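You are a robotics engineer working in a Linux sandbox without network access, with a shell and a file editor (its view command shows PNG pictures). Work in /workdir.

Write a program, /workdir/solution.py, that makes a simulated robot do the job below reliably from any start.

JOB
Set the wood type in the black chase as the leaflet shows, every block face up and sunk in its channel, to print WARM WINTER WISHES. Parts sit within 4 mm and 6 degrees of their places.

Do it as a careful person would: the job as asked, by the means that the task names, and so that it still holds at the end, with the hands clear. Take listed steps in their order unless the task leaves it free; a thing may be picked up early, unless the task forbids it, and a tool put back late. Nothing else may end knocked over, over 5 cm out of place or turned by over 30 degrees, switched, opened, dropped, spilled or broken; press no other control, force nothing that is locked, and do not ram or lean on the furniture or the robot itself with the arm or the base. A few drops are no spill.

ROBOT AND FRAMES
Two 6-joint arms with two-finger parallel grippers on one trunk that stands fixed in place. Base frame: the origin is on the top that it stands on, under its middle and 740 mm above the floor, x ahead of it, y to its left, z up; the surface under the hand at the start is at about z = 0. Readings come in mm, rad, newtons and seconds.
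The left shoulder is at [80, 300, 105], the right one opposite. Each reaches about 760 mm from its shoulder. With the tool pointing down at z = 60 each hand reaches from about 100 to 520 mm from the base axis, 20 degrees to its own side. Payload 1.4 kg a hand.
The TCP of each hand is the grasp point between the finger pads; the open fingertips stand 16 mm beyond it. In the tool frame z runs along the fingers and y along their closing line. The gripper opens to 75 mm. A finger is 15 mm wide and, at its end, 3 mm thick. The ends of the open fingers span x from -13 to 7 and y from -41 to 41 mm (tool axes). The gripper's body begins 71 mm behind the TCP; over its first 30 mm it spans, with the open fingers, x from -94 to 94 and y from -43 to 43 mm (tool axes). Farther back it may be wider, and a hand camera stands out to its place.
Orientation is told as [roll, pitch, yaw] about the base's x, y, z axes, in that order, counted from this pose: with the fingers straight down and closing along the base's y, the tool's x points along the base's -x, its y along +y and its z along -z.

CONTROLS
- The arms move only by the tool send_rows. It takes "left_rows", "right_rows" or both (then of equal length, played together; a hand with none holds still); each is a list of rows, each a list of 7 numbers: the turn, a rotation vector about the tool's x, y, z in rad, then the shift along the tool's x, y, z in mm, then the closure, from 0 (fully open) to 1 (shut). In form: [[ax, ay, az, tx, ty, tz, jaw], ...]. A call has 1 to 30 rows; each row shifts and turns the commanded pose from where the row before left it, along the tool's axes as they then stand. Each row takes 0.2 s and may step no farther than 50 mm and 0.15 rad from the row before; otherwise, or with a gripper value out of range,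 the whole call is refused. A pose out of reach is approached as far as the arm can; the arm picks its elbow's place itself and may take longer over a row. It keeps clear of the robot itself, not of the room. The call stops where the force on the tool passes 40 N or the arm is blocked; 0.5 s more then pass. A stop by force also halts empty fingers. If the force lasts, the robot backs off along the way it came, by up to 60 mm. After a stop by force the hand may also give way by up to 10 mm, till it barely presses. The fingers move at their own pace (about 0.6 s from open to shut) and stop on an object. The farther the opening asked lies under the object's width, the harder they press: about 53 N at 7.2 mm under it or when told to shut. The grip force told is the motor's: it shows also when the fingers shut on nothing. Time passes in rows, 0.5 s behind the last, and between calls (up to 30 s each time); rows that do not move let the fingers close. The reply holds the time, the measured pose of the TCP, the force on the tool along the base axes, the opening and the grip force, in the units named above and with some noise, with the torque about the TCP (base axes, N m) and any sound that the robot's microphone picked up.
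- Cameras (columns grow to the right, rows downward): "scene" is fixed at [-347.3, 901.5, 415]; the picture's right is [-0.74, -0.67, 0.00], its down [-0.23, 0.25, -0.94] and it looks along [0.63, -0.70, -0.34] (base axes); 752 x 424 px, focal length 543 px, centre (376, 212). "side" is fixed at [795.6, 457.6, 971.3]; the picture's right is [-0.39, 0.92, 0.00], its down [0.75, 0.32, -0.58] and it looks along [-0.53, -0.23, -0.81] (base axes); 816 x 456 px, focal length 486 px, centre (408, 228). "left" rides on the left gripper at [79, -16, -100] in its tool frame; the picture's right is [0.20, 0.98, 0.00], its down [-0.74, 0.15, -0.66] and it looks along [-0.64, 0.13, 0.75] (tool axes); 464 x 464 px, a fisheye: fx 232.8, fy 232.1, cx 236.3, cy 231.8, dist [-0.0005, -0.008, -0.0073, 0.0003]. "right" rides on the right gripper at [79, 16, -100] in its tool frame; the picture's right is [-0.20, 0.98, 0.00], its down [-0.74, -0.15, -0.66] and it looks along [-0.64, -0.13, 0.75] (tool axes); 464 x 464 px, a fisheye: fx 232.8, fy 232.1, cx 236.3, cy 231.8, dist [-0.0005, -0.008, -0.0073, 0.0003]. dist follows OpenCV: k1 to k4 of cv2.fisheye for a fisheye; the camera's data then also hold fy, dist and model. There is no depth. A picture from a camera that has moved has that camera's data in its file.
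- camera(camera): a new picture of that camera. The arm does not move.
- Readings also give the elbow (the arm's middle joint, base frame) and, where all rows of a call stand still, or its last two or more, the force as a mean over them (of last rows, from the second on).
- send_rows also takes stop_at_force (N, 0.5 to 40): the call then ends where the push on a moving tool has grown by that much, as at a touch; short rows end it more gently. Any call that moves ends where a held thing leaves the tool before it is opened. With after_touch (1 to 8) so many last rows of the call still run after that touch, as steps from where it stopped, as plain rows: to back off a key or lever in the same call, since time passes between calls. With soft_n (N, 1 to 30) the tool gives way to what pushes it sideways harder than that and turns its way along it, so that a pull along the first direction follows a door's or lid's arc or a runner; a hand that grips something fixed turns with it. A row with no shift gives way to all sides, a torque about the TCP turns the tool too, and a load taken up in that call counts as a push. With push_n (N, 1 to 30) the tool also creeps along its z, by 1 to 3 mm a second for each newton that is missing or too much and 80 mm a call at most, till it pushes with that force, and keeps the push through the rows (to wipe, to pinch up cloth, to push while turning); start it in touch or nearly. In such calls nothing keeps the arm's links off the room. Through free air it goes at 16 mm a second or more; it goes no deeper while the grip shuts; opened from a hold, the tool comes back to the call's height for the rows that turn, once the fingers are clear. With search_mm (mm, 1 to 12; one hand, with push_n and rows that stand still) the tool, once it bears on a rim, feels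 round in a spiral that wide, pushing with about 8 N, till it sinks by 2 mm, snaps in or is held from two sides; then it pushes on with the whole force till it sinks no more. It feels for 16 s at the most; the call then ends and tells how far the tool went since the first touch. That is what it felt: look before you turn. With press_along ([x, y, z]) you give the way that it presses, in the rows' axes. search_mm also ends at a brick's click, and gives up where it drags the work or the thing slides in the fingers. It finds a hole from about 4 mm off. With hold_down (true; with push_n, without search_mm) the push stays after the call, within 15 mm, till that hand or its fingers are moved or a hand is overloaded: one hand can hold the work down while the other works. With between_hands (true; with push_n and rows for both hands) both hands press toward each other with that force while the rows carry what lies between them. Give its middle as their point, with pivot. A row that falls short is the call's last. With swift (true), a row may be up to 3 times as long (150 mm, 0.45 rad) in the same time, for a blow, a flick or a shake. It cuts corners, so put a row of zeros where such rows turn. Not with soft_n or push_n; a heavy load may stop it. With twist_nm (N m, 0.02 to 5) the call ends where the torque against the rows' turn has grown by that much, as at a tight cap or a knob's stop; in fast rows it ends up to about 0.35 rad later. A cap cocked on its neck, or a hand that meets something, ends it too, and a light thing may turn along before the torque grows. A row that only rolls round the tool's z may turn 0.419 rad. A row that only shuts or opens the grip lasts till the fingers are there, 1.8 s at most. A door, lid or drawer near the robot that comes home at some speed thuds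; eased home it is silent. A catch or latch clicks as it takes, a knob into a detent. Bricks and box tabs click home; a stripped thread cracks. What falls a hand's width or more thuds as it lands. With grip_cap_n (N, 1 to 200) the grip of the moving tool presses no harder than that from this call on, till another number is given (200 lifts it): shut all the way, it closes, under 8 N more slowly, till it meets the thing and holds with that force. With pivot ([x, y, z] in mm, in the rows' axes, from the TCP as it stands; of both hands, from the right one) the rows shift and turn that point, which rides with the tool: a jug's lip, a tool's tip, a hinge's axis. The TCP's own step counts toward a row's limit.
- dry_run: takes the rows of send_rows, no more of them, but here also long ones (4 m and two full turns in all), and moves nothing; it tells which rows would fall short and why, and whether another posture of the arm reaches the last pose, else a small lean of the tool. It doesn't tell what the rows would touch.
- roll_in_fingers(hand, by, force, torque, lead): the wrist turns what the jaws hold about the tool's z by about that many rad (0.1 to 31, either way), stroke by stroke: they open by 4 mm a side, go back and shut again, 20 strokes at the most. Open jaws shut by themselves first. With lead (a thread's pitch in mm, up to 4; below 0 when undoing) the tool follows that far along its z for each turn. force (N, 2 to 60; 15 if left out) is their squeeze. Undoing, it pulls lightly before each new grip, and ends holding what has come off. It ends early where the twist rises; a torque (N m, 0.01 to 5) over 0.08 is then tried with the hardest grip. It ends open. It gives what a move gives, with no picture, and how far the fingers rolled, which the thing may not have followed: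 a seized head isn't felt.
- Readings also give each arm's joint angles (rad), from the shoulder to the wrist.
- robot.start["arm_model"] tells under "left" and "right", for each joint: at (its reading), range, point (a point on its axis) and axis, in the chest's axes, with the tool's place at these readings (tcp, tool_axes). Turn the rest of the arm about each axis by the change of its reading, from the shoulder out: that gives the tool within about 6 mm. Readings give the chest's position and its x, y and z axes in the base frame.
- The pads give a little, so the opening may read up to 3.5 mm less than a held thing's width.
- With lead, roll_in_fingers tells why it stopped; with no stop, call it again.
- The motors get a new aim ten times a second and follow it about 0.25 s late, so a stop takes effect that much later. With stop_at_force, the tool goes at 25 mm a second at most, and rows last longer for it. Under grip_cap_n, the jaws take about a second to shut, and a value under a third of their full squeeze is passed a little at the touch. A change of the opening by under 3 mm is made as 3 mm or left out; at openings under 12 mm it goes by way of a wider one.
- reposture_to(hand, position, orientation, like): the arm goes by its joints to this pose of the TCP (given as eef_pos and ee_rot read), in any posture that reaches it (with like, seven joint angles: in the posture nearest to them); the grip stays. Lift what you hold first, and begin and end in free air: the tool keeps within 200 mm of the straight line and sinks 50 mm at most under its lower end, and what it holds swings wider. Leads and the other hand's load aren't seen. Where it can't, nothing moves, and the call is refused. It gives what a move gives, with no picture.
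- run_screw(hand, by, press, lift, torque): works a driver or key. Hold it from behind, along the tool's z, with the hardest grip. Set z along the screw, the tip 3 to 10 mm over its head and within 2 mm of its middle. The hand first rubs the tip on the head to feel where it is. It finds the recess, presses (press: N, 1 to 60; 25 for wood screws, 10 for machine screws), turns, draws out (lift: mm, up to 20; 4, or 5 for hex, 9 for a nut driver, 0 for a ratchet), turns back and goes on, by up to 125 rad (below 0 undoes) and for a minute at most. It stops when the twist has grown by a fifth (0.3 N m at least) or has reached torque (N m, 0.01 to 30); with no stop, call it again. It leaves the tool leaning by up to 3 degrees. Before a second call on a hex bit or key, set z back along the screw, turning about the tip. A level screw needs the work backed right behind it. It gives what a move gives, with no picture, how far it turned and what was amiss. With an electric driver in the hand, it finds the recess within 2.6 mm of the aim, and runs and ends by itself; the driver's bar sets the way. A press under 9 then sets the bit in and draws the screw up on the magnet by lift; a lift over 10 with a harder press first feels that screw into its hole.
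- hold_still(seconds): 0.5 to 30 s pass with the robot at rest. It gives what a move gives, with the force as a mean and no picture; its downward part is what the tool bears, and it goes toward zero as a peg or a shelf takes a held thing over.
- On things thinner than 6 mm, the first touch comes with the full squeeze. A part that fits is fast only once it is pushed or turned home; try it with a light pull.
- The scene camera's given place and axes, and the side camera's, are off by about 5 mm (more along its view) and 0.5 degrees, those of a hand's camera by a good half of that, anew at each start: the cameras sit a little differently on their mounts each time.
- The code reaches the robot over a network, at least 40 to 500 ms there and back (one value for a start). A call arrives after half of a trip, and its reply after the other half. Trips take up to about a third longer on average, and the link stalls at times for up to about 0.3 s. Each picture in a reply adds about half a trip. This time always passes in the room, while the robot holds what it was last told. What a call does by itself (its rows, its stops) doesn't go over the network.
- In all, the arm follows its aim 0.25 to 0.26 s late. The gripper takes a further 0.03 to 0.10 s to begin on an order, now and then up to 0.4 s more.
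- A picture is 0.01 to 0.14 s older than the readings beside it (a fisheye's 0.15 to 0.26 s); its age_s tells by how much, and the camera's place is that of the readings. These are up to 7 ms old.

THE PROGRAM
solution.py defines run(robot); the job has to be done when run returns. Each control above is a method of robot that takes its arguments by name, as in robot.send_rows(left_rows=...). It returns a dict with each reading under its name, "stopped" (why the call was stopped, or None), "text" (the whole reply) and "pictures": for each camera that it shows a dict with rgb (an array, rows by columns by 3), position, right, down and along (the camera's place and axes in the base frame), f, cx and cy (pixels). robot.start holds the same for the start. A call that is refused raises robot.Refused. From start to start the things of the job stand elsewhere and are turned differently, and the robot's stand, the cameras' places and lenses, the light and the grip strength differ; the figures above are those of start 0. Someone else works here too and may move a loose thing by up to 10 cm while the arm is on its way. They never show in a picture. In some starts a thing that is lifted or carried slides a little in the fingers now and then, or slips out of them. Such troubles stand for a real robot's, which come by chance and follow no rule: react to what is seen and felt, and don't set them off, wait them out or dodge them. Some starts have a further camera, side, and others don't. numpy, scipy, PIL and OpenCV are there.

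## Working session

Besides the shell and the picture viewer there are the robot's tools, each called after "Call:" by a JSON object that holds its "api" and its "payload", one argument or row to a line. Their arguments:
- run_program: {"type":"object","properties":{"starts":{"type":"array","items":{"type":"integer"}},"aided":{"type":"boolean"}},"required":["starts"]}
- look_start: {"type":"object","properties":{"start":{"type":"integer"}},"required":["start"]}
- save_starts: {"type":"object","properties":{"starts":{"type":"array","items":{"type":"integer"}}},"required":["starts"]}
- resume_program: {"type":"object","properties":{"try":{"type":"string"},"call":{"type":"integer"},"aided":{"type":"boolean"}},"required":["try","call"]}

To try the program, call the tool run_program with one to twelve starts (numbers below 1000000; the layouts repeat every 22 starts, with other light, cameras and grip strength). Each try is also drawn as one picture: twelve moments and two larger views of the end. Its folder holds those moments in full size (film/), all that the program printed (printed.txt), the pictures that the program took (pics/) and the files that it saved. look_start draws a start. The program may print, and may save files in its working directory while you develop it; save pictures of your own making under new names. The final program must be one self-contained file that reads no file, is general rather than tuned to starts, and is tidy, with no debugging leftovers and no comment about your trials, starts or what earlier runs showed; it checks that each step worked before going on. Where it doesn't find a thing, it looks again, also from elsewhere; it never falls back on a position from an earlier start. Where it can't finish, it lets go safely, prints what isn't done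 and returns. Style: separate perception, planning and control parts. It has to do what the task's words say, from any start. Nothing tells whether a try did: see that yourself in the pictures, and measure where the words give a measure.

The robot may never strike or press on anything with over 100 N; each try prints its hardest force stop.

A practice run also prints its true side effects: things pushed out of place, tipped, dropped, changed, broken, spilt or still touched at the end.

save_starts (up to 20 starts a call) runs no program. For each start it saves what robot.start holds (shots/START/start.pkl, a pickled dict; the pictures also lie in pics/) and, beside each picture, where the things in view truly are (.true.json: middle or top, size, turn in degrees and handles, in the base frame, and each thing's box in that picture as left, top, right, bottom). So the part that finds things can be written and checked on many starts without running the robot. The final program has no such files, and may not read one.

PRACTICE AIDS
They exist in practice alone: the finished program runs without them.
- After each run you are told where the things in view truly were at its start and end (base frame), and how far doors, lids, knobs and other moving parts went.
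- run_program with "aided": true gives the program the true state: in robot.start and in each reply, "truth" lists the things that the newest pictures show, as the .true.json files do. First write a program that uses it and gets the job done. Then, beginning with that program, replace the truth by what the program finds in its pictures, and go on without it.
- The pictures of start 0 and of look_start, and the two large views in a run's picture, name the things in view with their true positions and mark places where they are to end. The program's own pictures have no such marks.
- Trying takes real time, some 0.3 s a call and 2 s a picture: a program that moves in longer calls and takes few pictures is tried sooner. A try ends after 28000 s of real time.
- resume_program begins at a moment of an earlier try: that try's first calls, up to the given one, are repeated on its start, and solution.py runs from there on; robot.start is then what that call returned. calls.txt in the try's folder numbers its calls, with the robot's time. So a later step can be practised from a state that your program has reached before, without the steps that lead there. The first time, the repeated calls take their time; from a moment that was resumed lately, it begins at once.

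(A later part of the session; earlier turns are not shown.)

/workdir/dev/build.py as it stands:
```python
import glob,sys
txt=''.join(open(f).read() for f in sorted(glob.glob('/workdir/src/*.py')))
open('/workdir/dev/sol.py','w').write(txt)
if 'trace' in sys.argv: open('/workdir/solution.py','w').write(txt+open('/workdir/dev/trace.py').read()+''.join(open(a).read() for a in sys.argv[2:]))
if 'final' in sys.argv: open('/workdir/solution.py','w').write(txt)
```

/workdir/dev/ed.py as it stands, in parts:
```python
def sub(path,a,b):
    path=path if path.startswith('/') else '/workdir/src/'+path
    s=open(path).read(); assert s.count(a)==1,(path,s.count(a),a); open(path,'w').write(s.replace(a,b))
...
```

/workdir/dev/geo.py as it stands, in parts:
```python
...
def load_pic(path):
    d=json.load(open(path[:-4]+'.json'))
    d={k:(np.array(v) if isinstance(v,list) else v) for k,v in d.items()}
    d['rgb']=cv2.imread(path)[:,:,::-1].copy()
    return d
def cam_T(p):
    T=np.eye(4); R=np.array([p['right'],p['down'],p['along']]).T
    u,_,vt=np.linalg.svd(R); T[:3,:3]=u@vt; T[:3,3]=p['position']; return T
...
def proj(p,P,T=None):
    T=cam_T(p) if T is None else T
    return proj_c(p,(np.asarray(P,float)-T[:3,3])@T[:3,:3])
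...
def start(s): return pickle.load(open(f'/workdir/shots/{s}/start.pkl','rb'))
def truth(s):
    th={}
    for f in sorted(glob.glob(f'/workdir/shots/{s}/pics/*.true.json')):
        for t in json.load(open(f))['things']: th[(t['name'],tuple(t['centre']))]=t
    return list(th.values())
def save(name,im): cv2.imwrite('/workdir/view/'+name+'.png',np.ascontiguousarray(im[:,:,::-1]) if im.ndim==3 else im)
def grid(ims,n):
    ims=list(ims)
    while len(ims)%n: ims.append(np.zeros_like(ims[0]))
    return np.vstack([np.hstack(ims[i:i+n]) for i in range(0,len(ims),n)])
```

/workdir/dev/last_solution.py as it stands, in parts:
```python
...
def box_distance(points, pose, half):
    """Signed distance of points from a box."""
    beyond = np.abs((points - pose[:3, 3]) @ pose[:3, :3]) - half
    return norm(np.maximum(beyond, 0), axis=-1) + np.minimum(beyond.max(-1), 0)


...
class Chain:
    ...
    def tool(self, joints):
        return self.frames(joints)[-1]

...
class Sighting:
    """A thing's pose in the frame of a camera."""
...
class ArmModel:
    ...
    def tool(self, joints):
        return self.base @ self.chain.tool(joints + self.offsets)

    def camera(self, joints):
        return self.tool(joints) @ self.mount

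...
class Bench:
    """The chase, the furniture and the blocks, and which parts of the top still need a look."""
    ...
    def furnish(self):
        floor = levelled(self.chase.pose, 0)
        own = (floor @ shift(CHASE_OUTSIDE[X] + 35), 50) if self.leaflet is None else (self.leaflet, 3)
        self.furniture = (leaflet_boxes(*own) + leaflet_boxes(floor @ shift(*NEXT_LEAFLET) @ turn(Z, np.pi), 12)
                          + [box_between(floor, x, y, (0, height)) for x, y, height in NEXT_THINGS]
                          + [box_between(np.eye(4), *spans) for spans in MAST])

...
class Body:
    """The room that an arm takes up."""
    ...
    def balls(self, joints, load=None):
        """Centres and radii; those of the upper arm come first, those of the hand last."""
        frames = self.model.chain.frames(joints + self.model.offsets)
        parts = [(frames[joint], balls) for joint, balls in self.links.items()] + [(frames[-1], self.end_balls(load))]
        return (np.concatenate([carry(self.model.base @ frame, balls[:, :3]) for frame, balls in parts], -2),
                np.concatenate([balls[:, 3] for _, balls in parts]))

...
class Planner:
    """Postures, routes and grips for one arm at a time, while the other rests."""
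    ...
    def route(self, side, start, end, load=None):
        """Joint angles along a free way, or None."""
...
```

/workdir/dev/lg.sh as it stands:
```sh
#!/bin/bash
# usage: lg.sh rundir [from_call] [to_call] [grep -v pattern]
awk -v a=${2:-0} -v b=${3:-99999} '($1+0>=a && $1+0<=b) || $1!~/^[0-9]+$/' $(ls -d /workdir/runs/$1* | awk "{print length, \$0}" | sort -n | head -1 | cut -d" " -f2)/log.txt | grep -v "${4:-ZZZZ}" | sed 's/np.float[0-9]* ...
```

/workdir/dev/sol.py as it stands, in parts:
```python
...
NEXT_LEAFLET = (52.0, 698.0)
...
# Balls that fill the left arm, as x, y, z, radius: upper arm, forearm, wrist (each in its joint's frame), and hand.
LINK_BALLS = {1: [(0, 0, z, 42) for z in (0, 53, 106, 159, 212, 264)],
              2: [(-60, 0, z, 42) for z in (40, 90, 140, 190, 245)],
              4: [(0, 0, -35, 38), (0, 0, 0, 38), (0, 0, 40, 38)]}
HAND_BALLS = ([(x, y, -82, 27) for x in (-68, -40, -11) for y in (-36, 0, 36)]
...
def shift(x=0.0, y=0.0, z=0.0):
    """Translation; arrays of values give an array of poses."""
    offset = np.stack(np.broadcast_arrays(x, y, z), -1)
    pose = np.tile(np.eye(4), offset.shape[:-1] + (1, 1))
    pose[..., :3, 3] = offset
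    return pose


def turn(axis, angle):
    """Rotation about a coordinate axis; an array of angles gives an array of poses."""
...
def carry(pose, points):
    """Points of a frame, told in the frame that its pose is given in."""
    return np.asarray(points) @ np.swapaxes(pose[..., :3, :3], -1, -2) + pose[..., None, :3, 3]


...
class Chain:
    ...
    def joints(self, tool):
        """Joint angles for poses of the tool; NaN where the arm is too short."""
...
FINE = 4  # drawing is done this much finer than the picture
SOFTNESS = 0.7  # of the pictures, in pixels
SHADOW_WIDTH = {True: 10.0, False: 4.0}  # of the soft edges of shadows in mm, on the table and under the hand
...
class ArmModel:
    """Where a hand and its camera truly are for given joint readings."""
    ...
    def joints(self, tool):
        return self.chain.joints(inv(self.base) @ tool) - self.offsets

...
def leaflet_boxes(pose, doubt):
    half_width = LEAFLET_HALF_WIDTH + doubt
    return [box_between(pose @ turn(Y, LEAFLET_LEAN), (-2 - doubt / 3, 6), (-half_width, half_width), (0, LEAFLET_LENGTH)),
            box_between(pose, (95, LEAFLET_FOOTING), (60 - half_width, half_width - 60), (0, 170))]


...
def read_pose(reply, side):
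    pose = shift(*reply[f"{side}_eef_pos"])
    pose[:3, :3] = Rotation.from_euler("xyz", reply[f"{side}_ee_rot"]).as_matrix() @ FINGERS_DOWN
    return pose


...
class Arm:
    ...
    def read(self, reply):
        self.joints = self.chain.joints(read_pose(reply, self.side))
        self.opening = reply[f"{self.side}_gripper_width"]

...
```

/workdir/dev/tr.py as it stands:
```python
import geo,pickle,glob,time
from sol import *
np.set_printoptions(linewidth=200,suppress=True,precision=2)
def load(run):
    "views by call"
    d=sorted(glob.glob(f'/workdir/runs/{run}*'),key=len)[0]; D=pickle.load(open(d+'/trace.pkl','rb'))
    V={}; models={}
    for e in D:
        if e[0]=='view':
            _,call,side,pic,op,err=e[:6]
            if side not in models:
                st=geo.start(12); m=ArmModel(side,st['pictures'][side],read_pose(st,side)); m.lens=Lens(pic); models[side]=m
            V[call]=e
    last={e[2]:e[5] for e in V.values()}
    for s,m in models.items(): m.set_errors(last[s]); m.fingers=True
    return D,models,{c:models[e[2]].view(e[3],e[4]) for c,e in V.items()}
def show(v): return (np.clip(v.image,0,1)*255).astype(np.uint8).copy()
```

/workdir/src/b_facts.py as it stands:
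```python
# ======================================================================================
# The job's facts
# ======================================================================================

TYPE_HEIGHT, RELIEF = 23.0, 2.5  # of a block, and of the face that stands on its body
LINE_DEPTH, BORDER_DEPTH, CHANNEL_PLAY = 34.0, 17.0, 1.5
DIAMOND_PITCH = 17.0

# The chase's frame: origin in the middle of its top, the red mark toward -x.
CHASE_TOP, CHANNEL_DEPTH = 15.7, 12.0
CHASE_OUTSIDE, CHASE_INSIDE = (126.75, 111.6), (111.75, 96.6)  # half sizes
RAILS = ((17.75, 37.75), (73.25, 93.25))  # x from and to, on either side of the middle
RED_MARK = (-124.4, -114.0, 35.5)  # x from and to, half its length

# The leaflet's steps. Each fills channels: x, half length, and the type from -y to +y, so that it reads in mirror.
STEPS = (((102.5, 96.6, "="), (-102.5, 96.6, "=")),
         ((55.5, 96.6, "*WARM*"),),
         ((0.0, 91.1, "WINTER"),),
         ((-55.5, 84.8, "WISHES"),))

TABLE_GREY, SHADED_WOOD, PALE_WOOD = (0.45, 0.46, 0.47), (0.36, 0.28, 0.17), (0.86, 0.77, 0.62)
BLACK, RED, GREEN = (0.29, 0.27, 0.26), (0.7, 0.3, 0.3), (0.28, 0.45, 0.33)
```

```bash
cd /workdir/dev; cat r2.py | head -30; W=170 ./lg.sh 011_start30 186 199 "study\|open"
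```

```text
from tr import *
def over(v,sort,rel,z=6,col=(0,255,255),win=None):
    im=show(v); P=v.lens.project(carry(rel,sort.corners)); c=P.mean(0).astype(int) if win is None else win
    x0,y0=c[0]-40,c[1]-32
    im=cv2.resize(np.clip(im[y0:y0+64,x0:x0+80]*1.5,0,255).astype(np.uint8),None,fx=z,fy=z,interpolation=cv2.INTER_CUBIC)
    f=lambda p:np.int32(8*((v.lens.project(carry(rel,p))-(x0,y0)+0.5)*z-0.5))
    cv2.polylines(im,[f(o) for o in sort.glyph]+[f(sort.faces[1][2])],True,col,1,cv2.LINE_AA,3)
    return im,c
if __name__=='__main__':
  ims=[]
  s=SORTS['*']
  for run,calls in (('010_start7',(104,120)),('010_start1',(122,135)),('010_start12',(142,))):
    D,M,V=load(run)
    for c in calls:
        v=V[c]; tool=M[v.side].tool(v.joints)
        g=GRIPS[s][0][0]
        f=fit_block(v,s,tool@inv(g.hold),IN_HAND,False)
        print(run,c,f.misfit,f.share,to_step(g.hold@inv(tool)@f.pose))
        a,w=over(v,s,inv(v.pose)@tool@inv(g.hold)); b,_=over(v,s,f.relative,win=w)
        cc=compare_block(v,s,f.relative,0,False)
        d=np.vstack([cc[0]*.5,0.5+cc[1]*(cc[2]>0)[...,None]]); d=(np.clip(d,0,1)*255).astype(np.uint8); d=cv2.resize(d,a.shape[1::-1])
        ims+=[a,b,d]
  geo.save('a',geo.grid(ims,3)[:,:])
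 186 506.9 mv r 4 [ 393. -126. 43.] err [-1.6 0.6 -4. ] [ 2 7 6 -5 3 3] F [2.5, 1.3, 1.0] w 32.9 T
 187 508.2 mv r 1 [ 394. -128. 46.] err [-0.9 -0.6 -3.1] [-1 5 5 -2 4 -5] F [0.5, 0.4, -3.3] w 32.9 T
 188 509.5 mv r 1 [ 394. -126. 48.] err [-0.9 1. -1.4] [2 3 0 0 3 3] F [1.0, 0.1, -2.3] w 32.9 T
 189 513.6 mv r 15 [ 395. -126. 34.] err [0.2 0.7 2.3] [ 3 -4 -3 3 -3 1] F [-3.4, -1.6, 1.6] w 32.9 T
 190 515.5 mv r 4 [ 394. -129. 34.] err [-0.5 5. 2.2] [ 4 -8 -1 -5 18 -2] F [-2.2, -0.7, 1.3] w 32.9 T
 192 518.6 mv r 4 [ 395. -129. 54.] err [-0.4 -0.1 -2.1] [ 0 2 5 -6 0 5] F [0.9, -0.4, -1.5] w 45.8 T
 194 520.1 chase ((0.0), (0.33), '(-0.2 1.4 2.0 | -0.3 0.1 0.3)')
 194 520.1 sight M ((0.101), (0.97), '(-0.1 -0.7 -1.8 | -0.9 1.8 0.3)')
 194 520.1 SET M of *WARM* (-4.3 -0.7 -1.8 | -0.9 1.8 0.3)
 194 520.1 PLAN * of *WARM* ('right', 'set', (2.7), '(170.6 -270.3 11.5 | 0.0 0.0 -48.9)', '->', '(394.5 -95.3 15.2 | 0.0 0.0 90.3)', 'grip', '(2.6 0.0 15.0 | 180.0 -8.6 
 195 526.8 mv r 23 [ 177. -274. 59.] err [ 4.4 -1.4 3.3] [ 9 10 -23 1 -3 -39] F [2.9, 0.7, 0.1] w 74.9 
 196 526.8 sight * ((0.073), (1.0), '(-1.0 -1.8 0.9 | 0.3 0.0 -0.1)')
 197 529.9 mv r 4 [ 176. -274. 59.] err [ 5.4 -0.8 3.3] [ 16 12 -25 -2 -3 -38] F [3.0, 0.5, 0.1] w 74.9 
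 199 533.5 mv r 5 [ 174. -273. 30.] err [ 3.8 -0. 2.5] [ 18 30 -28 5 0 -44] F [-0.8, 0.1, 1.2] w 51.8 
```

View /workdir/runs/011_start26/film.png

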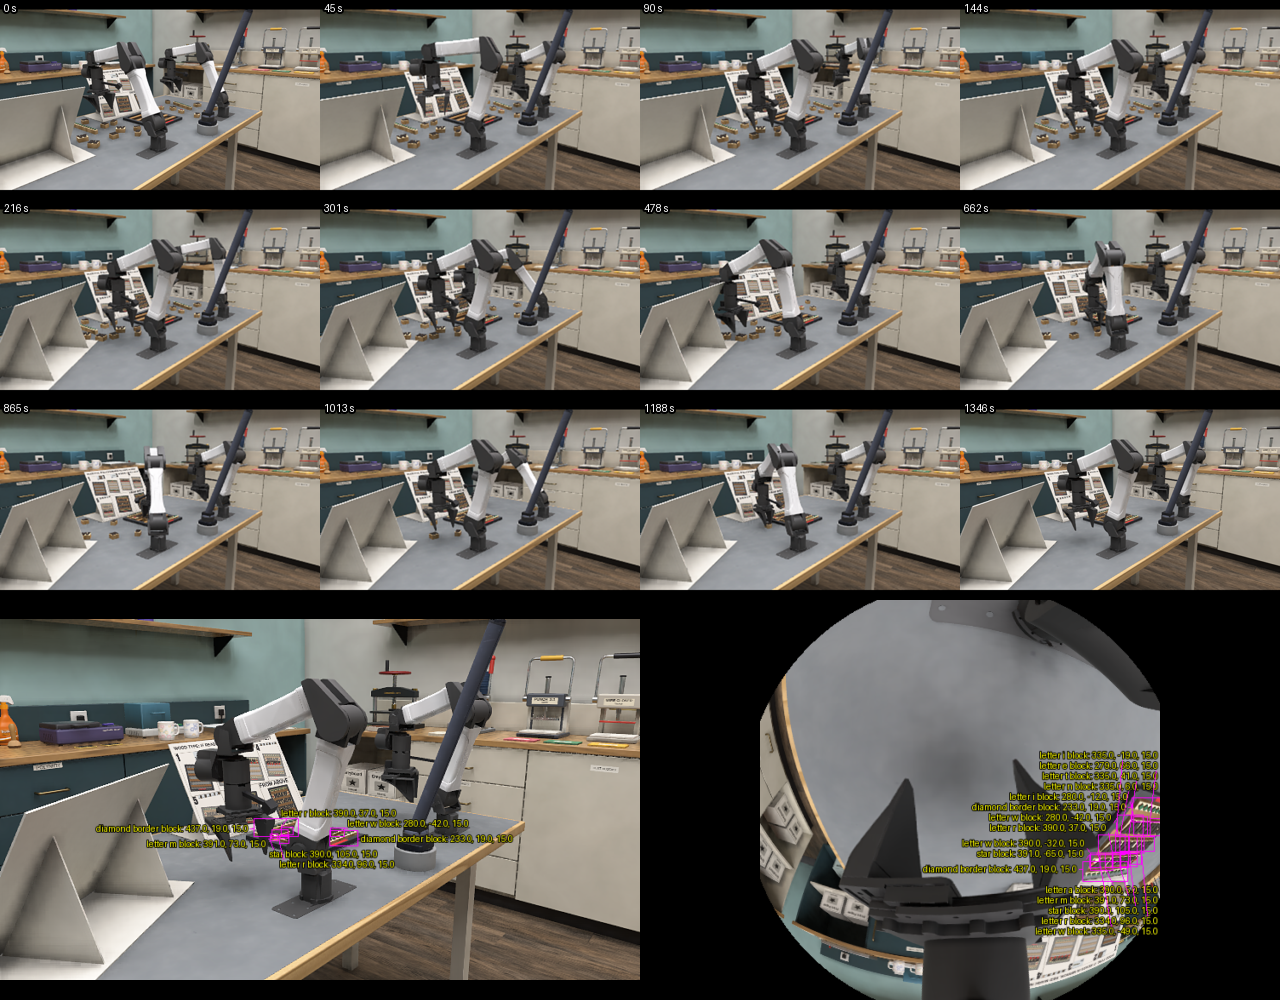

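```bash
cd /workdir/dev; awk '$2>140 && $2<220' ../runs/011_start26/log.txt | grep -v "open\|sight" | sed 's/  */ /g' | cut -c1-170; grep "calib\|leaflet" ../runs/011_start26/log.txt | tail -2 | cut -c1-200; grep " leaflet" ../runs/011_start26/log.txt; ls ../runs/011_start26/film
```

```text
 49 143.8 mv r 17 [ 201. -358. 89.] err [-0.8 -1.7 0.7] [-4 -1 -1 3 -7 -4] F [1.8, -0.2, 0.4] w 75.1 
 50 147.5 mv l 13 [159. 403. 157.] err [1.1 0.7 0.2] [-5 -5 0 -6 3 -3] F [0.0, -0.2, -2.1] w 75.1 
 51 147.5 study =RSEWARIHMS*TAE*IN=W missing W doubt 174
 52 152.9 mv l 16 [443. 414. 155.] err [ 2.8 -2.9 -0.4] [ -8 10 -10 4 -4 -2] F [-0.4, -0.3, -0.2] w 75.1 
 53 152.9 study =RSEWARIHMS*TAE*IN=W missing W doubt 129
 54 156.8 mv l 7 [554. 359. 155.] err [ 0.7 -0.2 0.6] [-2 4 -9 5 4 3] F [-6.0, -0.4, -2.5] w 75.1 
 55 156.8 study =RSEWARIHMS*TAE*IN=W missing W doubt 116
 56 163.9 mv l 14 [444. -13. 153.] err [-0.3 -1.1 -1.3] [-1 3 1 -1 -6 -7] F [-3.3, 2.4, -2.4] w 75.1 
 57 163.9 study =RSEWARIHMS*TAE*IN=W missing W doubt 87
 58 169.2 mv l 17 [431. 505. 144.] err [ 0.4 -0.1 -1.5] [-3 6 -5 4 6 1] F [4.3, 1.7, 1.6] w 75.1 
 59 169.2 study =RSEWARIHMS*TAE*IN=W missing W doubt 78
 60 176.8 mv l 20 [140. 431. 155.] err [ 1.6 0.2 -0.6] [-5 13 -4 2 -5 3] F [0.5, -1.2, -2.4] w 75.1 
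 61 176.8 study =RSEWARIHMS*TAE*IN=W missing W doubt 75
 63 186.6 mv l 34 [503. 258. 155.] err [0.9 0.2 1.3] [-1 1 -5 0 5 -2] F [-4.3, 1.6, -2.3] w 75.1 
 64 186.6 study =RSEWARIHMS*TAE*IN=W missing W doubt 67
 65 193.5 mv l 24 [ 92. -142. 146.] err [-2.3 -0.7 -8.5] [-3 18 4 -2 -7 0] F [1.7, -3.1, 0.6] w 75.1 
 66 193.5 study =RSEWARIHMS*TAE*IN=W missing W doubt 62
 67 201.1 mv l 18 [198. 357. 87.] err [-0.8 1.3 1. ] [-1 -3 -1 3 10 -5] F [2.2, -1.1, 0.9] w 75.1 
 68 204.5 mv r 12 [ 454. -512. 163.] err [-0.1 0.8 -0.1] [ 1 0 -1 2 1 0] F [-4.2, 2.4, -3.1] w 75.1 
 69 204.5 study =RSEWARIHMS*TAE*IN=W missing W doubt 59
 70 208.8 mv r 12 [ 129. -490. 159.] err [-0.4 0.5 -0. ] [ 1 -5 4 -1 -1 -1] F [2.3, -1.4, 1.9] w 75.1 
 71 208.8 study =RSEWARIHMS*TAE*IN=W missing W doubt 56
 72 216.2 mv r 15 [ 455. -262. 159.] err [-0.1 1.9 -1.4] [-1 4 -2 4 12 -9] F [-3.1, -1.3, -0.7] w 75.1 
 73 216.2 study =RSEWARIHMS*TAE*IN=W missing W doubt 55
 73 216.2 calib (332.2 20.0 15.7 | 0.0 0.0 0.0) [array([ 1, 2, 3, 1, -6, 2, 2, 11, 7, 19, -2, -28, 2, 0, 2, 0, -1, 1]), array([ -1, -2, 3, -4, -16, 1, 1, 13, 8, 5, -1, 34
 73 216.2 block = True (484.1 365.3 11.5 | 0.0 0.0 1.9) 4 [0.09 0.07 0.07 0.08]
 73 216.2 block R True (571.1 303.3 11.5 | 0.0 0.0 -14.4) 5 [0.07 0.09 0.09 0.09 0.09]
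 73 216.2 block S True (226.4 245.0 11.5 | 0.0 0.0 -148.4) 2 [0.09 0.11]
 73 216.2 block E True (436.5 215.8 11.5 | 0.0 0.0 -156.7) 3 [0.07 0.1 0.11]
 73 216.2 block W True (327.5 265.6 11.5 | 0.0 0.0 -136.2) 5 [0.08 0.1 0.09 0.09 0.1 ]
 73 216.2 block A True (366.5 445.5 11.5 | 0.0 0.0 74.1) 1 [0.11]
 73 216.2 block R True (437.9 275.9 11.5 | 0.0 0.0 -83.4) 5 [0.07 0.09 0.07 0.07 0.08]
 73 216.2 block I True (276.2 201.2 11.5 | 0.0 0.0 -27.4) 2 [0.07 0.1 ]
 73 216.2 block H True (287.8 340.2 11.5 | 0.0 0.0 171.1) 4 [0.09 0.06 0.08 0.08]
 73 216.2 block M True (274.6 460.0 11.5 | 0.0 0.0 30.2) 3 [0.08 0.09 0.09]
 73 216.2 block S True (163.3 -398.7 11.5 | 0.0 0.0 -17.9) 4 [0.09 0.09 0.11 0.09]
 73 216.2 block * True (288.7 -198.7 11.5 | 0.0 0.0 81.1) 4 [0.07 0.08 0.08 0.09]
 73 216.2 block T True (155.8 -283.5 11.5 | 0.0 0.0 -29.3) 3 [0.09 0.09 0.08]
 73 216.2 block A True (168.1 -190.1 11.5 | 0.0 0.0 17.6) 3 [0.1 0.09 0.07]
 73 216.2 block E True (511.3 -346.0 11.5 | 0.0 0.0 -116.7) 4 [0.1 0.13 0.11 0.09]
 73 216.2 block * True (440.6 -185.8 11.5 | 0.0 0.0 117.7) 2 [0.06 0.09]
 73 216.2 block I True (539.4 -222.2 11.5 | 0.0 0.0 50.5) 3 [0.07 0.1 0.09]
 73 216.2 block N True (373.1 -223.9 11.5 | 0.0 0.0 61.2) 3 [0.08 0.1 0.09]
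 73 216.2 block = True (368.5 -324.6 11.5 | 0.0 0.0 -18.2) 3 [0.1 0.12 0.1 ]
 73 216.2 block W True (299.5 -407.6 11.5 | 0.0 0.0 -107.3) 3 [0.1 0.09 0.11]
 73 216.2 PLAN far border ('left', 'set', np.float64(1.5), '(484.1 365.3 11.5 | 0.0 0.0 1.9)', '->', '(434.7 20.1 15.2 | 0.0 0.0 -90.0)', 'grip', '(-0.7 0.0 15.9 | 180.0 
  31   81.3 calib (330.6 20.9 15.7 | 0.0 0.0 0.3) [array([  1,   3,   0,   0,  -1,  -2,  -2,   6,  -3,  34,   5, -36,   2,   0,   2,   2,   2,   0]), array([ -1,  -3,   1, -12,  -4,   5,   5,   1,  -2
  73  216.2 calib (332.2 20.0 15.7 | 0.0 0.0 0.0) [array([  1,   2,   3,   1,  -6,   2,   2,  11,   7,  19,  -2, -28,   2,   0,   2,   0,  -1,   1]), array([ -1,  -2,   3,  -4, -16,   1,   1,  13,   8
  14   29.3 leaflet (177.6 -7.6 -15.7 | 0.0 0.0 -0.2)
00_0s.png
01_45s.png
02_90s.png
03_144s.png
04_216s.png
05_301s.png
06_478s.png
07_662s.png
08_865s.png
09_1013s.png
10_1188s.png
11_1346s.png
```

```bash
cd /workdir/dev; cat > t3.py <<'E'
import geo,sys
from sol import *
ims=[]
for s in (4,0,2,3,10,12):
    st=geo.start(s); T=geo.truth(s)
    ch=[t for t in T if 'chase' in t['name']]
    cy=dict(enumerate([220,120,-82,-186,12,110,220,220,-192,-180,30,-82,20,-48,208,168,122,12,124,-16]))[s]
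    p=st['pictures']['scene']; p={k:(np.array(v) if isinstance(v,list) else v) for k,v in p.items()}
    im=p['rgb'].copy()
    floor=shift(335,cy+ (7 if s==4 else 0),0)
    for pose,half in leaflet_boxes(floor@shift(*NEXT_LEAFLET)@turn(Z,np.pi),0):
        c=carry(pose,np.array(list(product((-1,1),repeat=3)))*half)
        uv=geo.proj(p,c)
        for i in range(8):
            for j in range(i):
                if bin(i^j).count('1')==1: cv2.line(im,tuple(np.int32(uv[i])),tuple(np.int32(uv[j])),(255,0,0),1,cv2.LINE_AA)
    cv2.putText(im,str(s),(10,30),0,1,(255,255,0),2)
    ims.append(im[:,:560])
geo.save('a',geo.grid(ims,3))
E
python3 t3.py
```

```text
(no output)
```

View /workdir/view/a.png

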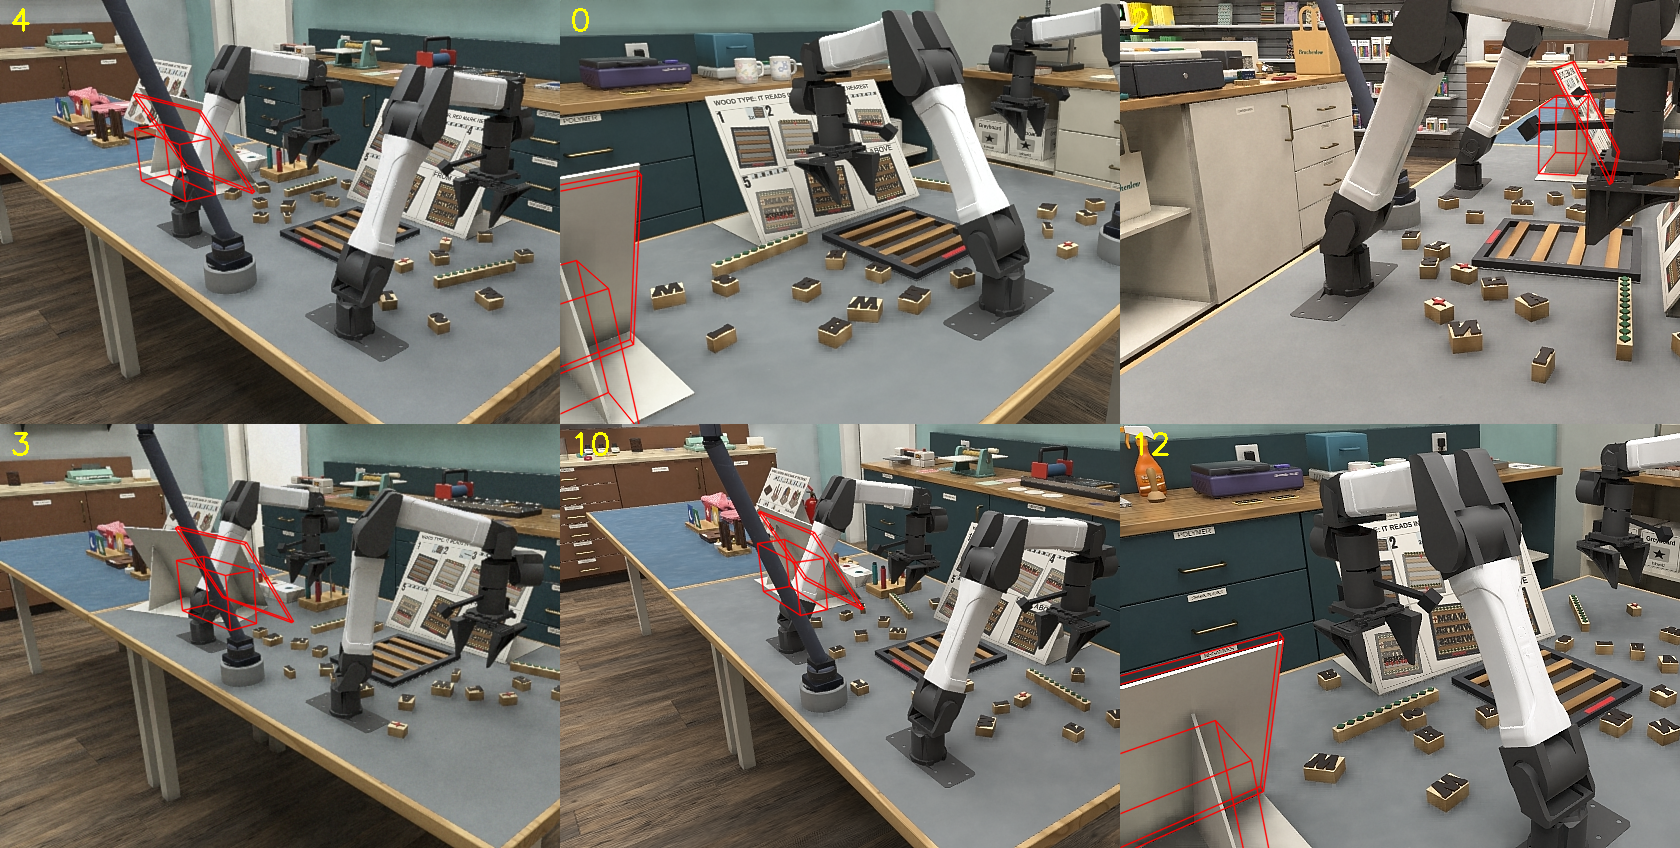

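```bash
cd /workdir; cat > solution.py <<'E'
def run(robot):
    robot.camera(camera="scene")
E
sed -n 50,68p runs/011_start26/calls.txt
```

```text
50 147.5 s send_rows
51 147.6 s camera
52 152.9 s send_rows
53 152.9 s camera
54 156.8 s send_rows
55 156.9 s camera
56 163.9 s send_rows
57 164.0 s camera
58 169.2 s send_rows
59 169.3 s camera
60 176.8 s send_rows
61 176.9 s camera
62 184.8 s send_rows
63 186.6 s send_rows
64 186.7 s camera
65 193.5 s send_rows
66 193.6 s camera
67 201.1 s send_rows
68 204.5 s send_rows
```

Call:
{"api": "resume_program", "payload": {
  "try": "011_start26",
  "call": 58
}}

```text
start 26: the program ran to its end; ended at 169 s after 1 calls; force stops 0; side effects: none; picture: runs/015_start26/film.png
truly, at the start (base frame, mm): diamond border block middle [487.0, 363.0, 12.0], turned 2.0 degrees; diamond border block middle [370.0, -323.0, 12.0], turned -18.0 degrees; star block middle [291.0, -198.0, 12.0], turned 81.0 degrees; letter w block middle [301.0, -405.0, 12.0], turned -108.0 degrees; letter a block middle [172.0, -188.0, 12.0], turned 17.0 degrees; letter r block middle [441.0, 273.0, 12.0], turned -83.0 degrees; letter m block middle [280.0, 456.0, 12.0], turned 30.0 degrees; star block middle [441.0, -186.0, 12.0], turned -62.0 degrees; letter w block middle [374.0, 448.0, 12.0], turned -107.0 degrees; letter n block middle [374.0, -224.0, 12.0], turned 61.0 degrees; letter t block middle [159.0, -280.0, 12.0], turned -29.0 degrees; letter e block middle [440.0, 213.0, 12.0], turned -157.0 degrees; letter r block middle [574.0, 300.0, 12.0], turned -14.0 degrees; letter w block middle [331.0, 263.0, 12.0], turned -136.0 degrees; letter i block middle [281.0, 199.0, 12.0], turned -28.0 degrees; letter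 s block middle [231.0, 243.0, 12.0], turned 31.0 degrees
truly, at the end (base frame, mm): diamond border block middle [487.0, 363.0, 12.0], turned 2.0 degrees; diamond border block middle [370.0, -323.0, 12.0], turned -18.0 degrees; star block middle [291.0, -198.0, 12.0], turned 81.0 degrees; letter w block middle [301.0, -405.0, 12.0], turned -108.0 degrees; letter a block middle [172.0, -188.0, 12.0], turned 17.0 degrees; letter r block middle [441.0, 273.0, 12.0], turned -83.0 degrees; letter m block middle [280.0, 456.0, 12.0], turned 30.0 degrees; star block middle [441.0, -186.0, 12.0], turned -62.0 degrees; letter w block middle [374.0, 448.0, 12.0], turned -107.0 degrees; letter i block middle [539.0, -223.0, 12.0], turned -130.0 degrees; letter n block middle [374.0, -224.0, 12.0], turned 61.0 degrees; letter t block middle [159.0, -280.0, 12.0], turned -29.0 degrees; letter e block middle [440.0, 213.0, 12.0], turned -157.0 degrees; letter r block middle [574.0, 300.0, 12.0], turned -14.0 degrees; letter w block middle [331.0, 263.0, 12.0], turned -136.0 degrees; letter i block middle [281.0, 199.0, 12.0], turned -28.0 degrees
```

Call:
{"api": "resume_program", "payload": {
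  "try": "011_start26",
  "call": 60
}}

```text
start 26: the program ran to its end; ended at 177 s after 1 calls; force stops 0; side effects: none; picture: runs/016_start26/film.png
truly, at the start (base frame, mm): diamond border block middle [487.0, 363.0, 12.0], turned 2.0 degrees; diamond border block middle [370.0, -323.0, 12.0], turned -18.0 degrees; star block middle [291.0, -198.0, 12.0], turned 81.0 degrees; letter w block middle [301.0, -405.0, 12.0], turned -108.0 degrees; letter a block middle [172.0, -188.0, 12.0], turned 17.0 degrees; letter r block middle [441.0, 273.0, 12.0], turned -83.0 degrees; letter m block middle [280.0, 456.0, 12.0], turned 30.0 degrees; star block middle [441.0, -186.0, 12.0], turned -62.0 degrees; letter w block middle [374.0, 448.0, 12.0], turned -107.0 degrees; letter n block middle [374.0, -224.0, 12.0], turned 61.0 degrees; letter t block middle [159.0, -280.0, 12.0], turned -29.0 degrees; letter e block middle [440.0, 213.0, 12.0], turned -157.0 degrees; letter r block middle [574.0, 300.0, 12.0], turned -14.0 degrees; letter w block middle [331.0, 263.0, 12.0], turned -136.0 degrees; letter i block middle [281.0, 199.0, 12.0], turned -28.0 degrees; letter s block middle [231.0, 243.0, 12.0], turned 31.0 degrees
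truly, at the end (base frame, mm): diamond border block middle [487.0, 363.0, 12.0], turned 2.0 degrees; diamond border block middle [370.0, -323.0, 12.0], turned -18.0 degrees; star block middle [291.0, -198.0, 12.0], turned 81.0 degrees; letter w block middle [301.0, -405.0, 12.0], turned -108.0 degrees; letter a block middle [172.0, -188.0, 12.0], turned 17.0 degrees; letter r block middle [441.0, 273.0, 12.0], turned -83.0 degrees; letter m block middle [280.0, 456.0, 12.0], turned 30.0 degrees; star block middle [441.0, -186.0, 12.0], turned -62.0 degrees; letter w block middle [374.0, 448.0, 12.0], turned -107.0 degrees; letter i block middle [539.0, -223.0, 12.0], turned -130.0 degrees; letter n block middle [374.0, -224.0, 12.0], turned 61.0 degrees; letter t block middle [159.0, -280.0, 12.0], turned -29.0 degrees; letter e block middle [440.0, 213.0, 12.0], turned -157.0 degrees; letter r block middle [574.0, 300.0, 12.0], turned -14.0 degrees; letter w block middle [331.0, 263.0, 12.0], turned -136.0 degrees; letter i block middle [281.0, 199.0, 12.0], turned -28.0 degrees
```

```bash
cd /workdir/dev; python3 - <<'E'
import geo,glob,cv2,numpy as np
fs=[sorted(glob.glob('/workdir/runs/011_start26/film/03*.png'))[0]]+[sorted(glob.glob(f'/workdir/runs/{r}/pics/*scene.png'))[-1] for r in ('015_start26','016_start26')]+[sorted(glob.glob('/workdir/runs/011_start26/film/04*.png'))[0]]
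ims=[cv2.resize(cv2.imread(f)[:,:,::-1],(752,424)) for f in fs]
geo.save('a',geo.grid(ims,2))
E
```

```text
(no output)
```

View /workdir/view/a.png

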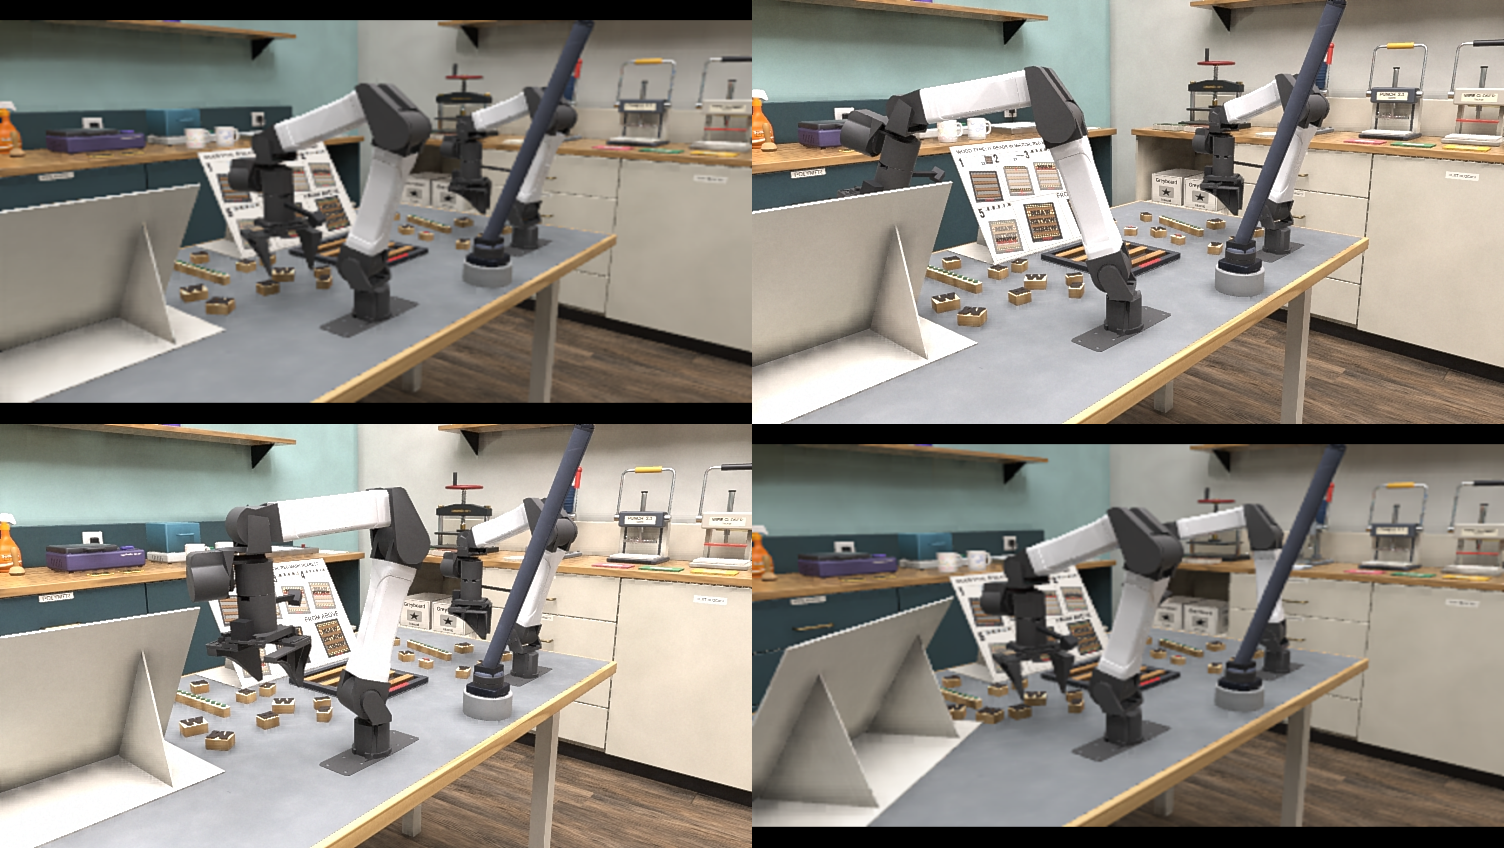

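```bash
cd /workdir/dev; cat > t4.py <<'E'
from tr import *
D,M,V=load('011_start26')
mv={e[1]:e for e in D if e[0]=='move'}
ims=[]
for r,c in (('015_start26',58),('016_start26',60)):
    p=geo.load_pic(sorted(glob.glob(f'/workdir/runs/{r}/pics/*scene.png'))[-1])
    im=cv2.resize(p['rgb'],None,fx=2,fy=2,interpolation=cv2.INTER_CUBIC)
    B=Body(M['left']); C,R=B.balls(mv[c][4])
    T=geo.cam_T(p)
    for x,rr in zip(C,R):
        uv=geo.proj(p,x)*2; d=(x-T[:3,3])@T[:3,2]
        cv2.circle(im,tuple(np.int32(uv)),int(2*rr*p['f']/d),(255,0,0),1,cv2.LINE_AA)
    ims.append(im[60:700,100:950])
geo.save('a',geo.grid(ims,2))
class A: pass
arms={}
for s in M: a=A(); a.model=M[s]; a.joints=mv[60][4] if s=='left' else mv[49][4]; arms[s]=a
b=Bench(Sighting(V[61],inv(V[61].pose)@shift(330.6,20.9,15.7),None,0)); b.leaflet=b.chase.pose@shift(177.6,-7.6,-15.7); b.furnish()
P=Planner(arms,b)
path=P.route('left',mv[60][4],mv[63][3])
print(mv[60][4],mv[63][3],len(path))
C,R=P.bodies['left'].balls(path)
g=box_distance(C,*b.furniture[2])-R
for q,gg,t in list(zip(path,g,M['left'].tool(path)))[::4]: print(q,t[:3,3].round(),round(gg.min()),gg.argmin())
E
python3 t4.py
```

```text
[ 1.2  -0.29  1.96  1.49 -0.01 -0.6 ] [-0.2   0.29  1.45  1.    0.    1.8 ] 62
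[ 1.2  -0.29  1.96  1.49 -0.01 -0.6 ] [140. 432. 156.] 43 17
[ 1.   -0.3   2.05  1.39 -0.   -0.6 ] [165. 415. 133.] 26 14
[ 0.8  -0.3   2.15  1.3  -0.   -0.6 ] [184. 392. 110.] 25 14
[ 0.6  -0.31  2.24  1.21  0.   -0.6 ] [197. 365.  87.] 51 12
[ 0.55 -0.27  2.19  1.19  0.   -0.45] [208. 369.  92.] 49 15
[ 0.48 -0.22  2.13  1.18  0.   -0.25] [224. 375.  98.] 29 16
[ 0.42 -0.17  2.06  1.16 -0.   -0.05] [243. 380. 103.] 28 16
[ 0.35 -0.12  2.    1.14  0.    0.15] [265. 383. 108.] 45 19
[ 0.28 -0.07  1.93  1.13  0.    0.35] [290. 384. 113.] 53 22
[ 0.22 -0.02  1.86  1.11  0.    0.55] [317. 382. 118.] 70 22
[0.15 0.03 1.8  1.09 0.   0.75] [347. 376. 124.] 70 23
[ 0.08  0.08  1.73  1.07 -0.    0.95] [378. 365. 129.] 63 23
[0.02 0.13 1.67 1.06 0.   1.15] [410. 349. 135.] 79 23
[-0.05  0.18  1.6   1.04 -0.    1.35] [441. 327. 141.] 115 23
[-0.12  0.23  1.53  1.02 -0.    1.55] [471. 300. 147.] 163 23
[-0.18  0.28  1.47  1.01  0.    1.75] [497. 267. 154.] 189 3
```

View /workdir/view/a.png

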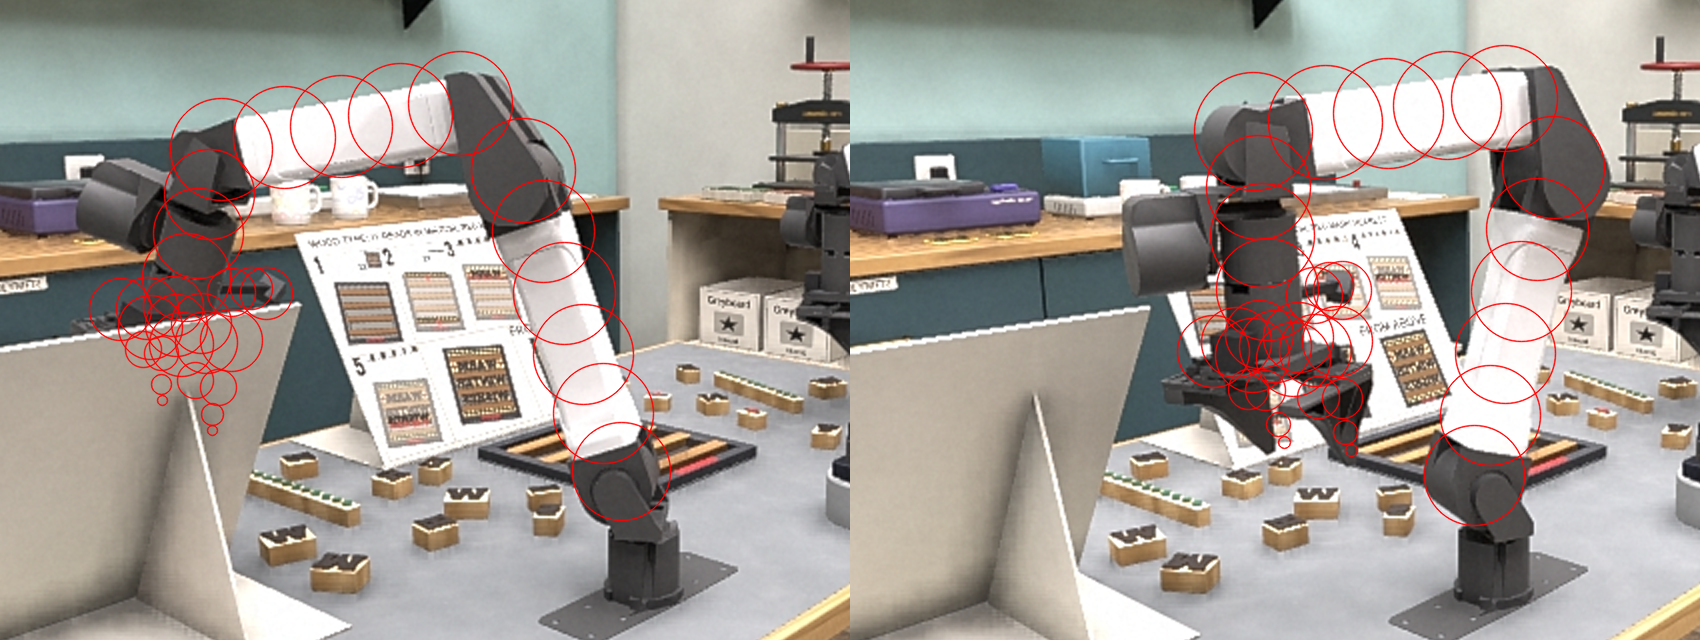

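```bash
cd /workdir/dev; cat s6.py; python3 - <<'E'
import pickle
S=pickle.load(open('dry_sets.pkl','rb')); print(type(S),len(S)); 
k=list(S)[0] if isinstance(S,dict) else 0
print(k, str(S[k])[:400])
E
cat ed.py; grep -n "def finger_points" -A8 ../src/*.py
```

```text
from s2 import *
from scipy.optimize import minimize
ok,bd=pickle.load(open('dry_sets.pkl','rb'))
def prep(L):
    C=[];S=[]
    for s,q,j in L:
        c,r=B[s].balls(q); C.append(c*(1,Ms[s].chain.side,1)); 
    return np.array(C)[:,6:],r[6:],np.array(C)[:,:6]
Co,r,Uo=prep(ok); Cb,_,Ub=prep(bd)
O=np.array([(0,0,z) for z in (0,50,100,150)]+[(60,300,z) for z in (0,50,100,150)]+[(60,-300,z) for z in (0,50,100,150)])
def dist(C,U):
    D=norm(C[:,:,None]-O,axis=-1); D[:,:5,4:8]=999
    return np.concatenate([D,np.where(np.arange(C.shape[1])[:,None]>=8,norm(C[:,:,None]-U[:,None,:4],axis=-1),999)],-1)
Do,Db=dist(Co,Uo),dist(Cb,Ub); keep=(Do-r[:,None]).min((1,2))<130; Do=Do[keep]; print(len(Do),len(Db))
def gaps(D,p,free):
    R=np.r_[p[:8],p[4:8],p[8:12]]; rr=r+(p[12:] if free else 0)
    return (D-rr[:,None]-R).min((1,2))
def loss(p,free):
    return (np.logaddexp(0,-gaps(Do,p,free)/3).sum()*0.5+np.logaddexp(0,(gaps(Db,p,free)+2)/3).sum())+(0.002*(p[12:]**2).sum() if free else 0)
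for free in (False,True):
    p=np.r_[50,45,30,10,60,60,55,30,45,40,35,30,np.zeros(len(r) if free else 0)]
    for _ in range(2): p=minimize(loss,p,args=(free,),method='L-BFGS-B',options=dict(eps=0.3,maxiter=60)).x
    print(p.round()); g=gaps(Db,p,free); print('bad',np.sort(g)[::-1][:25].round()); g=gaps(Do,p,free); print('ok',np.sort(g)[:200:8].round())
<class 'tuple'> 2
0 [('left', array([-0.57874872,  0.48532246,  1.46262199,  1.24195293,  0.152403  ,
        0.41254578]), 0.3), ('left', array([-0.66380759,  0.49281244,  1.47574293,  1.22826775,  0.17663584,
        0.47582931]), 0.3), ('left', array([-0.74595821,  0.50004632,  1.48841526,  1.21505047,  0.20004014,
        0.53694911]), 0.3), ('left', array([-0.8251746 ,  0.50702183,  1.50063495,  1.20230528,  0.2
def sub(path,a,b):
    path=path if path.startswith('/') else '/workdir/src/'+path
    s=open(path).read(); assert s.count(a)==1,(path,s.count(a),a); open(path,'w').write(s.replace(a,b))
def between(path,a,b,new):
    path='/workdir/src/'+path
    s=open(path).read(); i=s.index(a); j=s.index(b,i) if b else len(s); open(path,'w').write(s[:i]+new+s[j:])
../src/e_edges.py:83:def finger_points(points, opening):
../src/e_edges.py-84-    """A finger's points in the tool's frame, for either finger."""
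../src/e_edges.py-85-    return [np.add(points, (0, opening / 2, 0)) * (1, sign, 1) for sign in (1, -1)]
../src/e_edges.py-86-
../src/e_edges.py-87-
../src/e_edges.py-88-def finger_edges():
../src/e_edges.py-89-    segments = []
../src/e_edges.py-90-    for line, outward in ((FINGER_BACK, 1), (FINGER_HEEL, -1)):
../src/e_edges.py-91-        for points, sign in zip(finger_points(line, FULL_OPENING), (1, -1)):
```

```bash
cd /workdir/dev; python3 - <<'E'
from ed import *
sub('b_glyphs_tail.py' if 'LINK_BALLS' in open('../src/b_glyphs_tail.py').read() else 'b_facts.py','''4: [(0, 0, -35, 38), (0, 0, 0, 38), (0, 0, 40, 38)]}''','''4: [(0, 0, -35, 38), (0, 0, 0, 38), (0, 0, 40, 38), (-52, 0, 0, 38), (-80, 0, 0, 40)]}''')
E
python3 build.py; cat > t5.py <<'E'
import geo,sys
from sol import *
ims=[]
for s,cam,side in ((0,'scene','left'),(12,'scene','left'),(4,'scene','right'),(2,'scene','right'),(0,'side','left'),(7,'scene','left')):
    st=geo.start(s)
    p=st['pictures'][cam]; p={k:(np.array(v) if isinstance(v,list) else v) for k,v in p.items()}
    m=ArmModel(side,st['pictures'][side],read_pose(st,side)); q=m.chain.joints(read_pose(st,side))
    z=3
    im=cv2.resize(np.clip(p['rgb']*1.5,0,255).astype(np.uint8),None,fx=z,fy=z,interpolation=cv2.INTER_CUBIC)
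    C,R=Body(m).balls(q); T=geo.cam_T(p)
    mask=np.zeros(im.shape[:2],np.uint8)
    for x,rr in zip(C,R):
        uv=geo.proj(p,x)*z; d=(x-T[:3,3])@T[:3,2]
        cv2.circle(mask,tuple(np.int32(uv)),int(z*rr*p['f']/d),1,-1)
    cs,_=cv2.findContours(mask,cv2.RETR_LIST,cv2.CHAIN_APPROX_NONE); cv2.drawContours(im,cs,-1,(255,0,0),2)
    c=np.int32(geo.proj(p,carry(m.tool(q),[(-44,0,-110)])[0])*z); im=np.pad(im,((300,300),(300,300),(0,0)))
    ims.append(im[max(c[1],0):max(c[1],0)+600,max(c[0]+25,0):max(c[0]+25,0)+550]); ims[-1]=cv2.resize(ims[-1],(550,600))
geo.save('a',geo.grid(ims,3))
E
python3 t5.py
```

```text
(no output)
```

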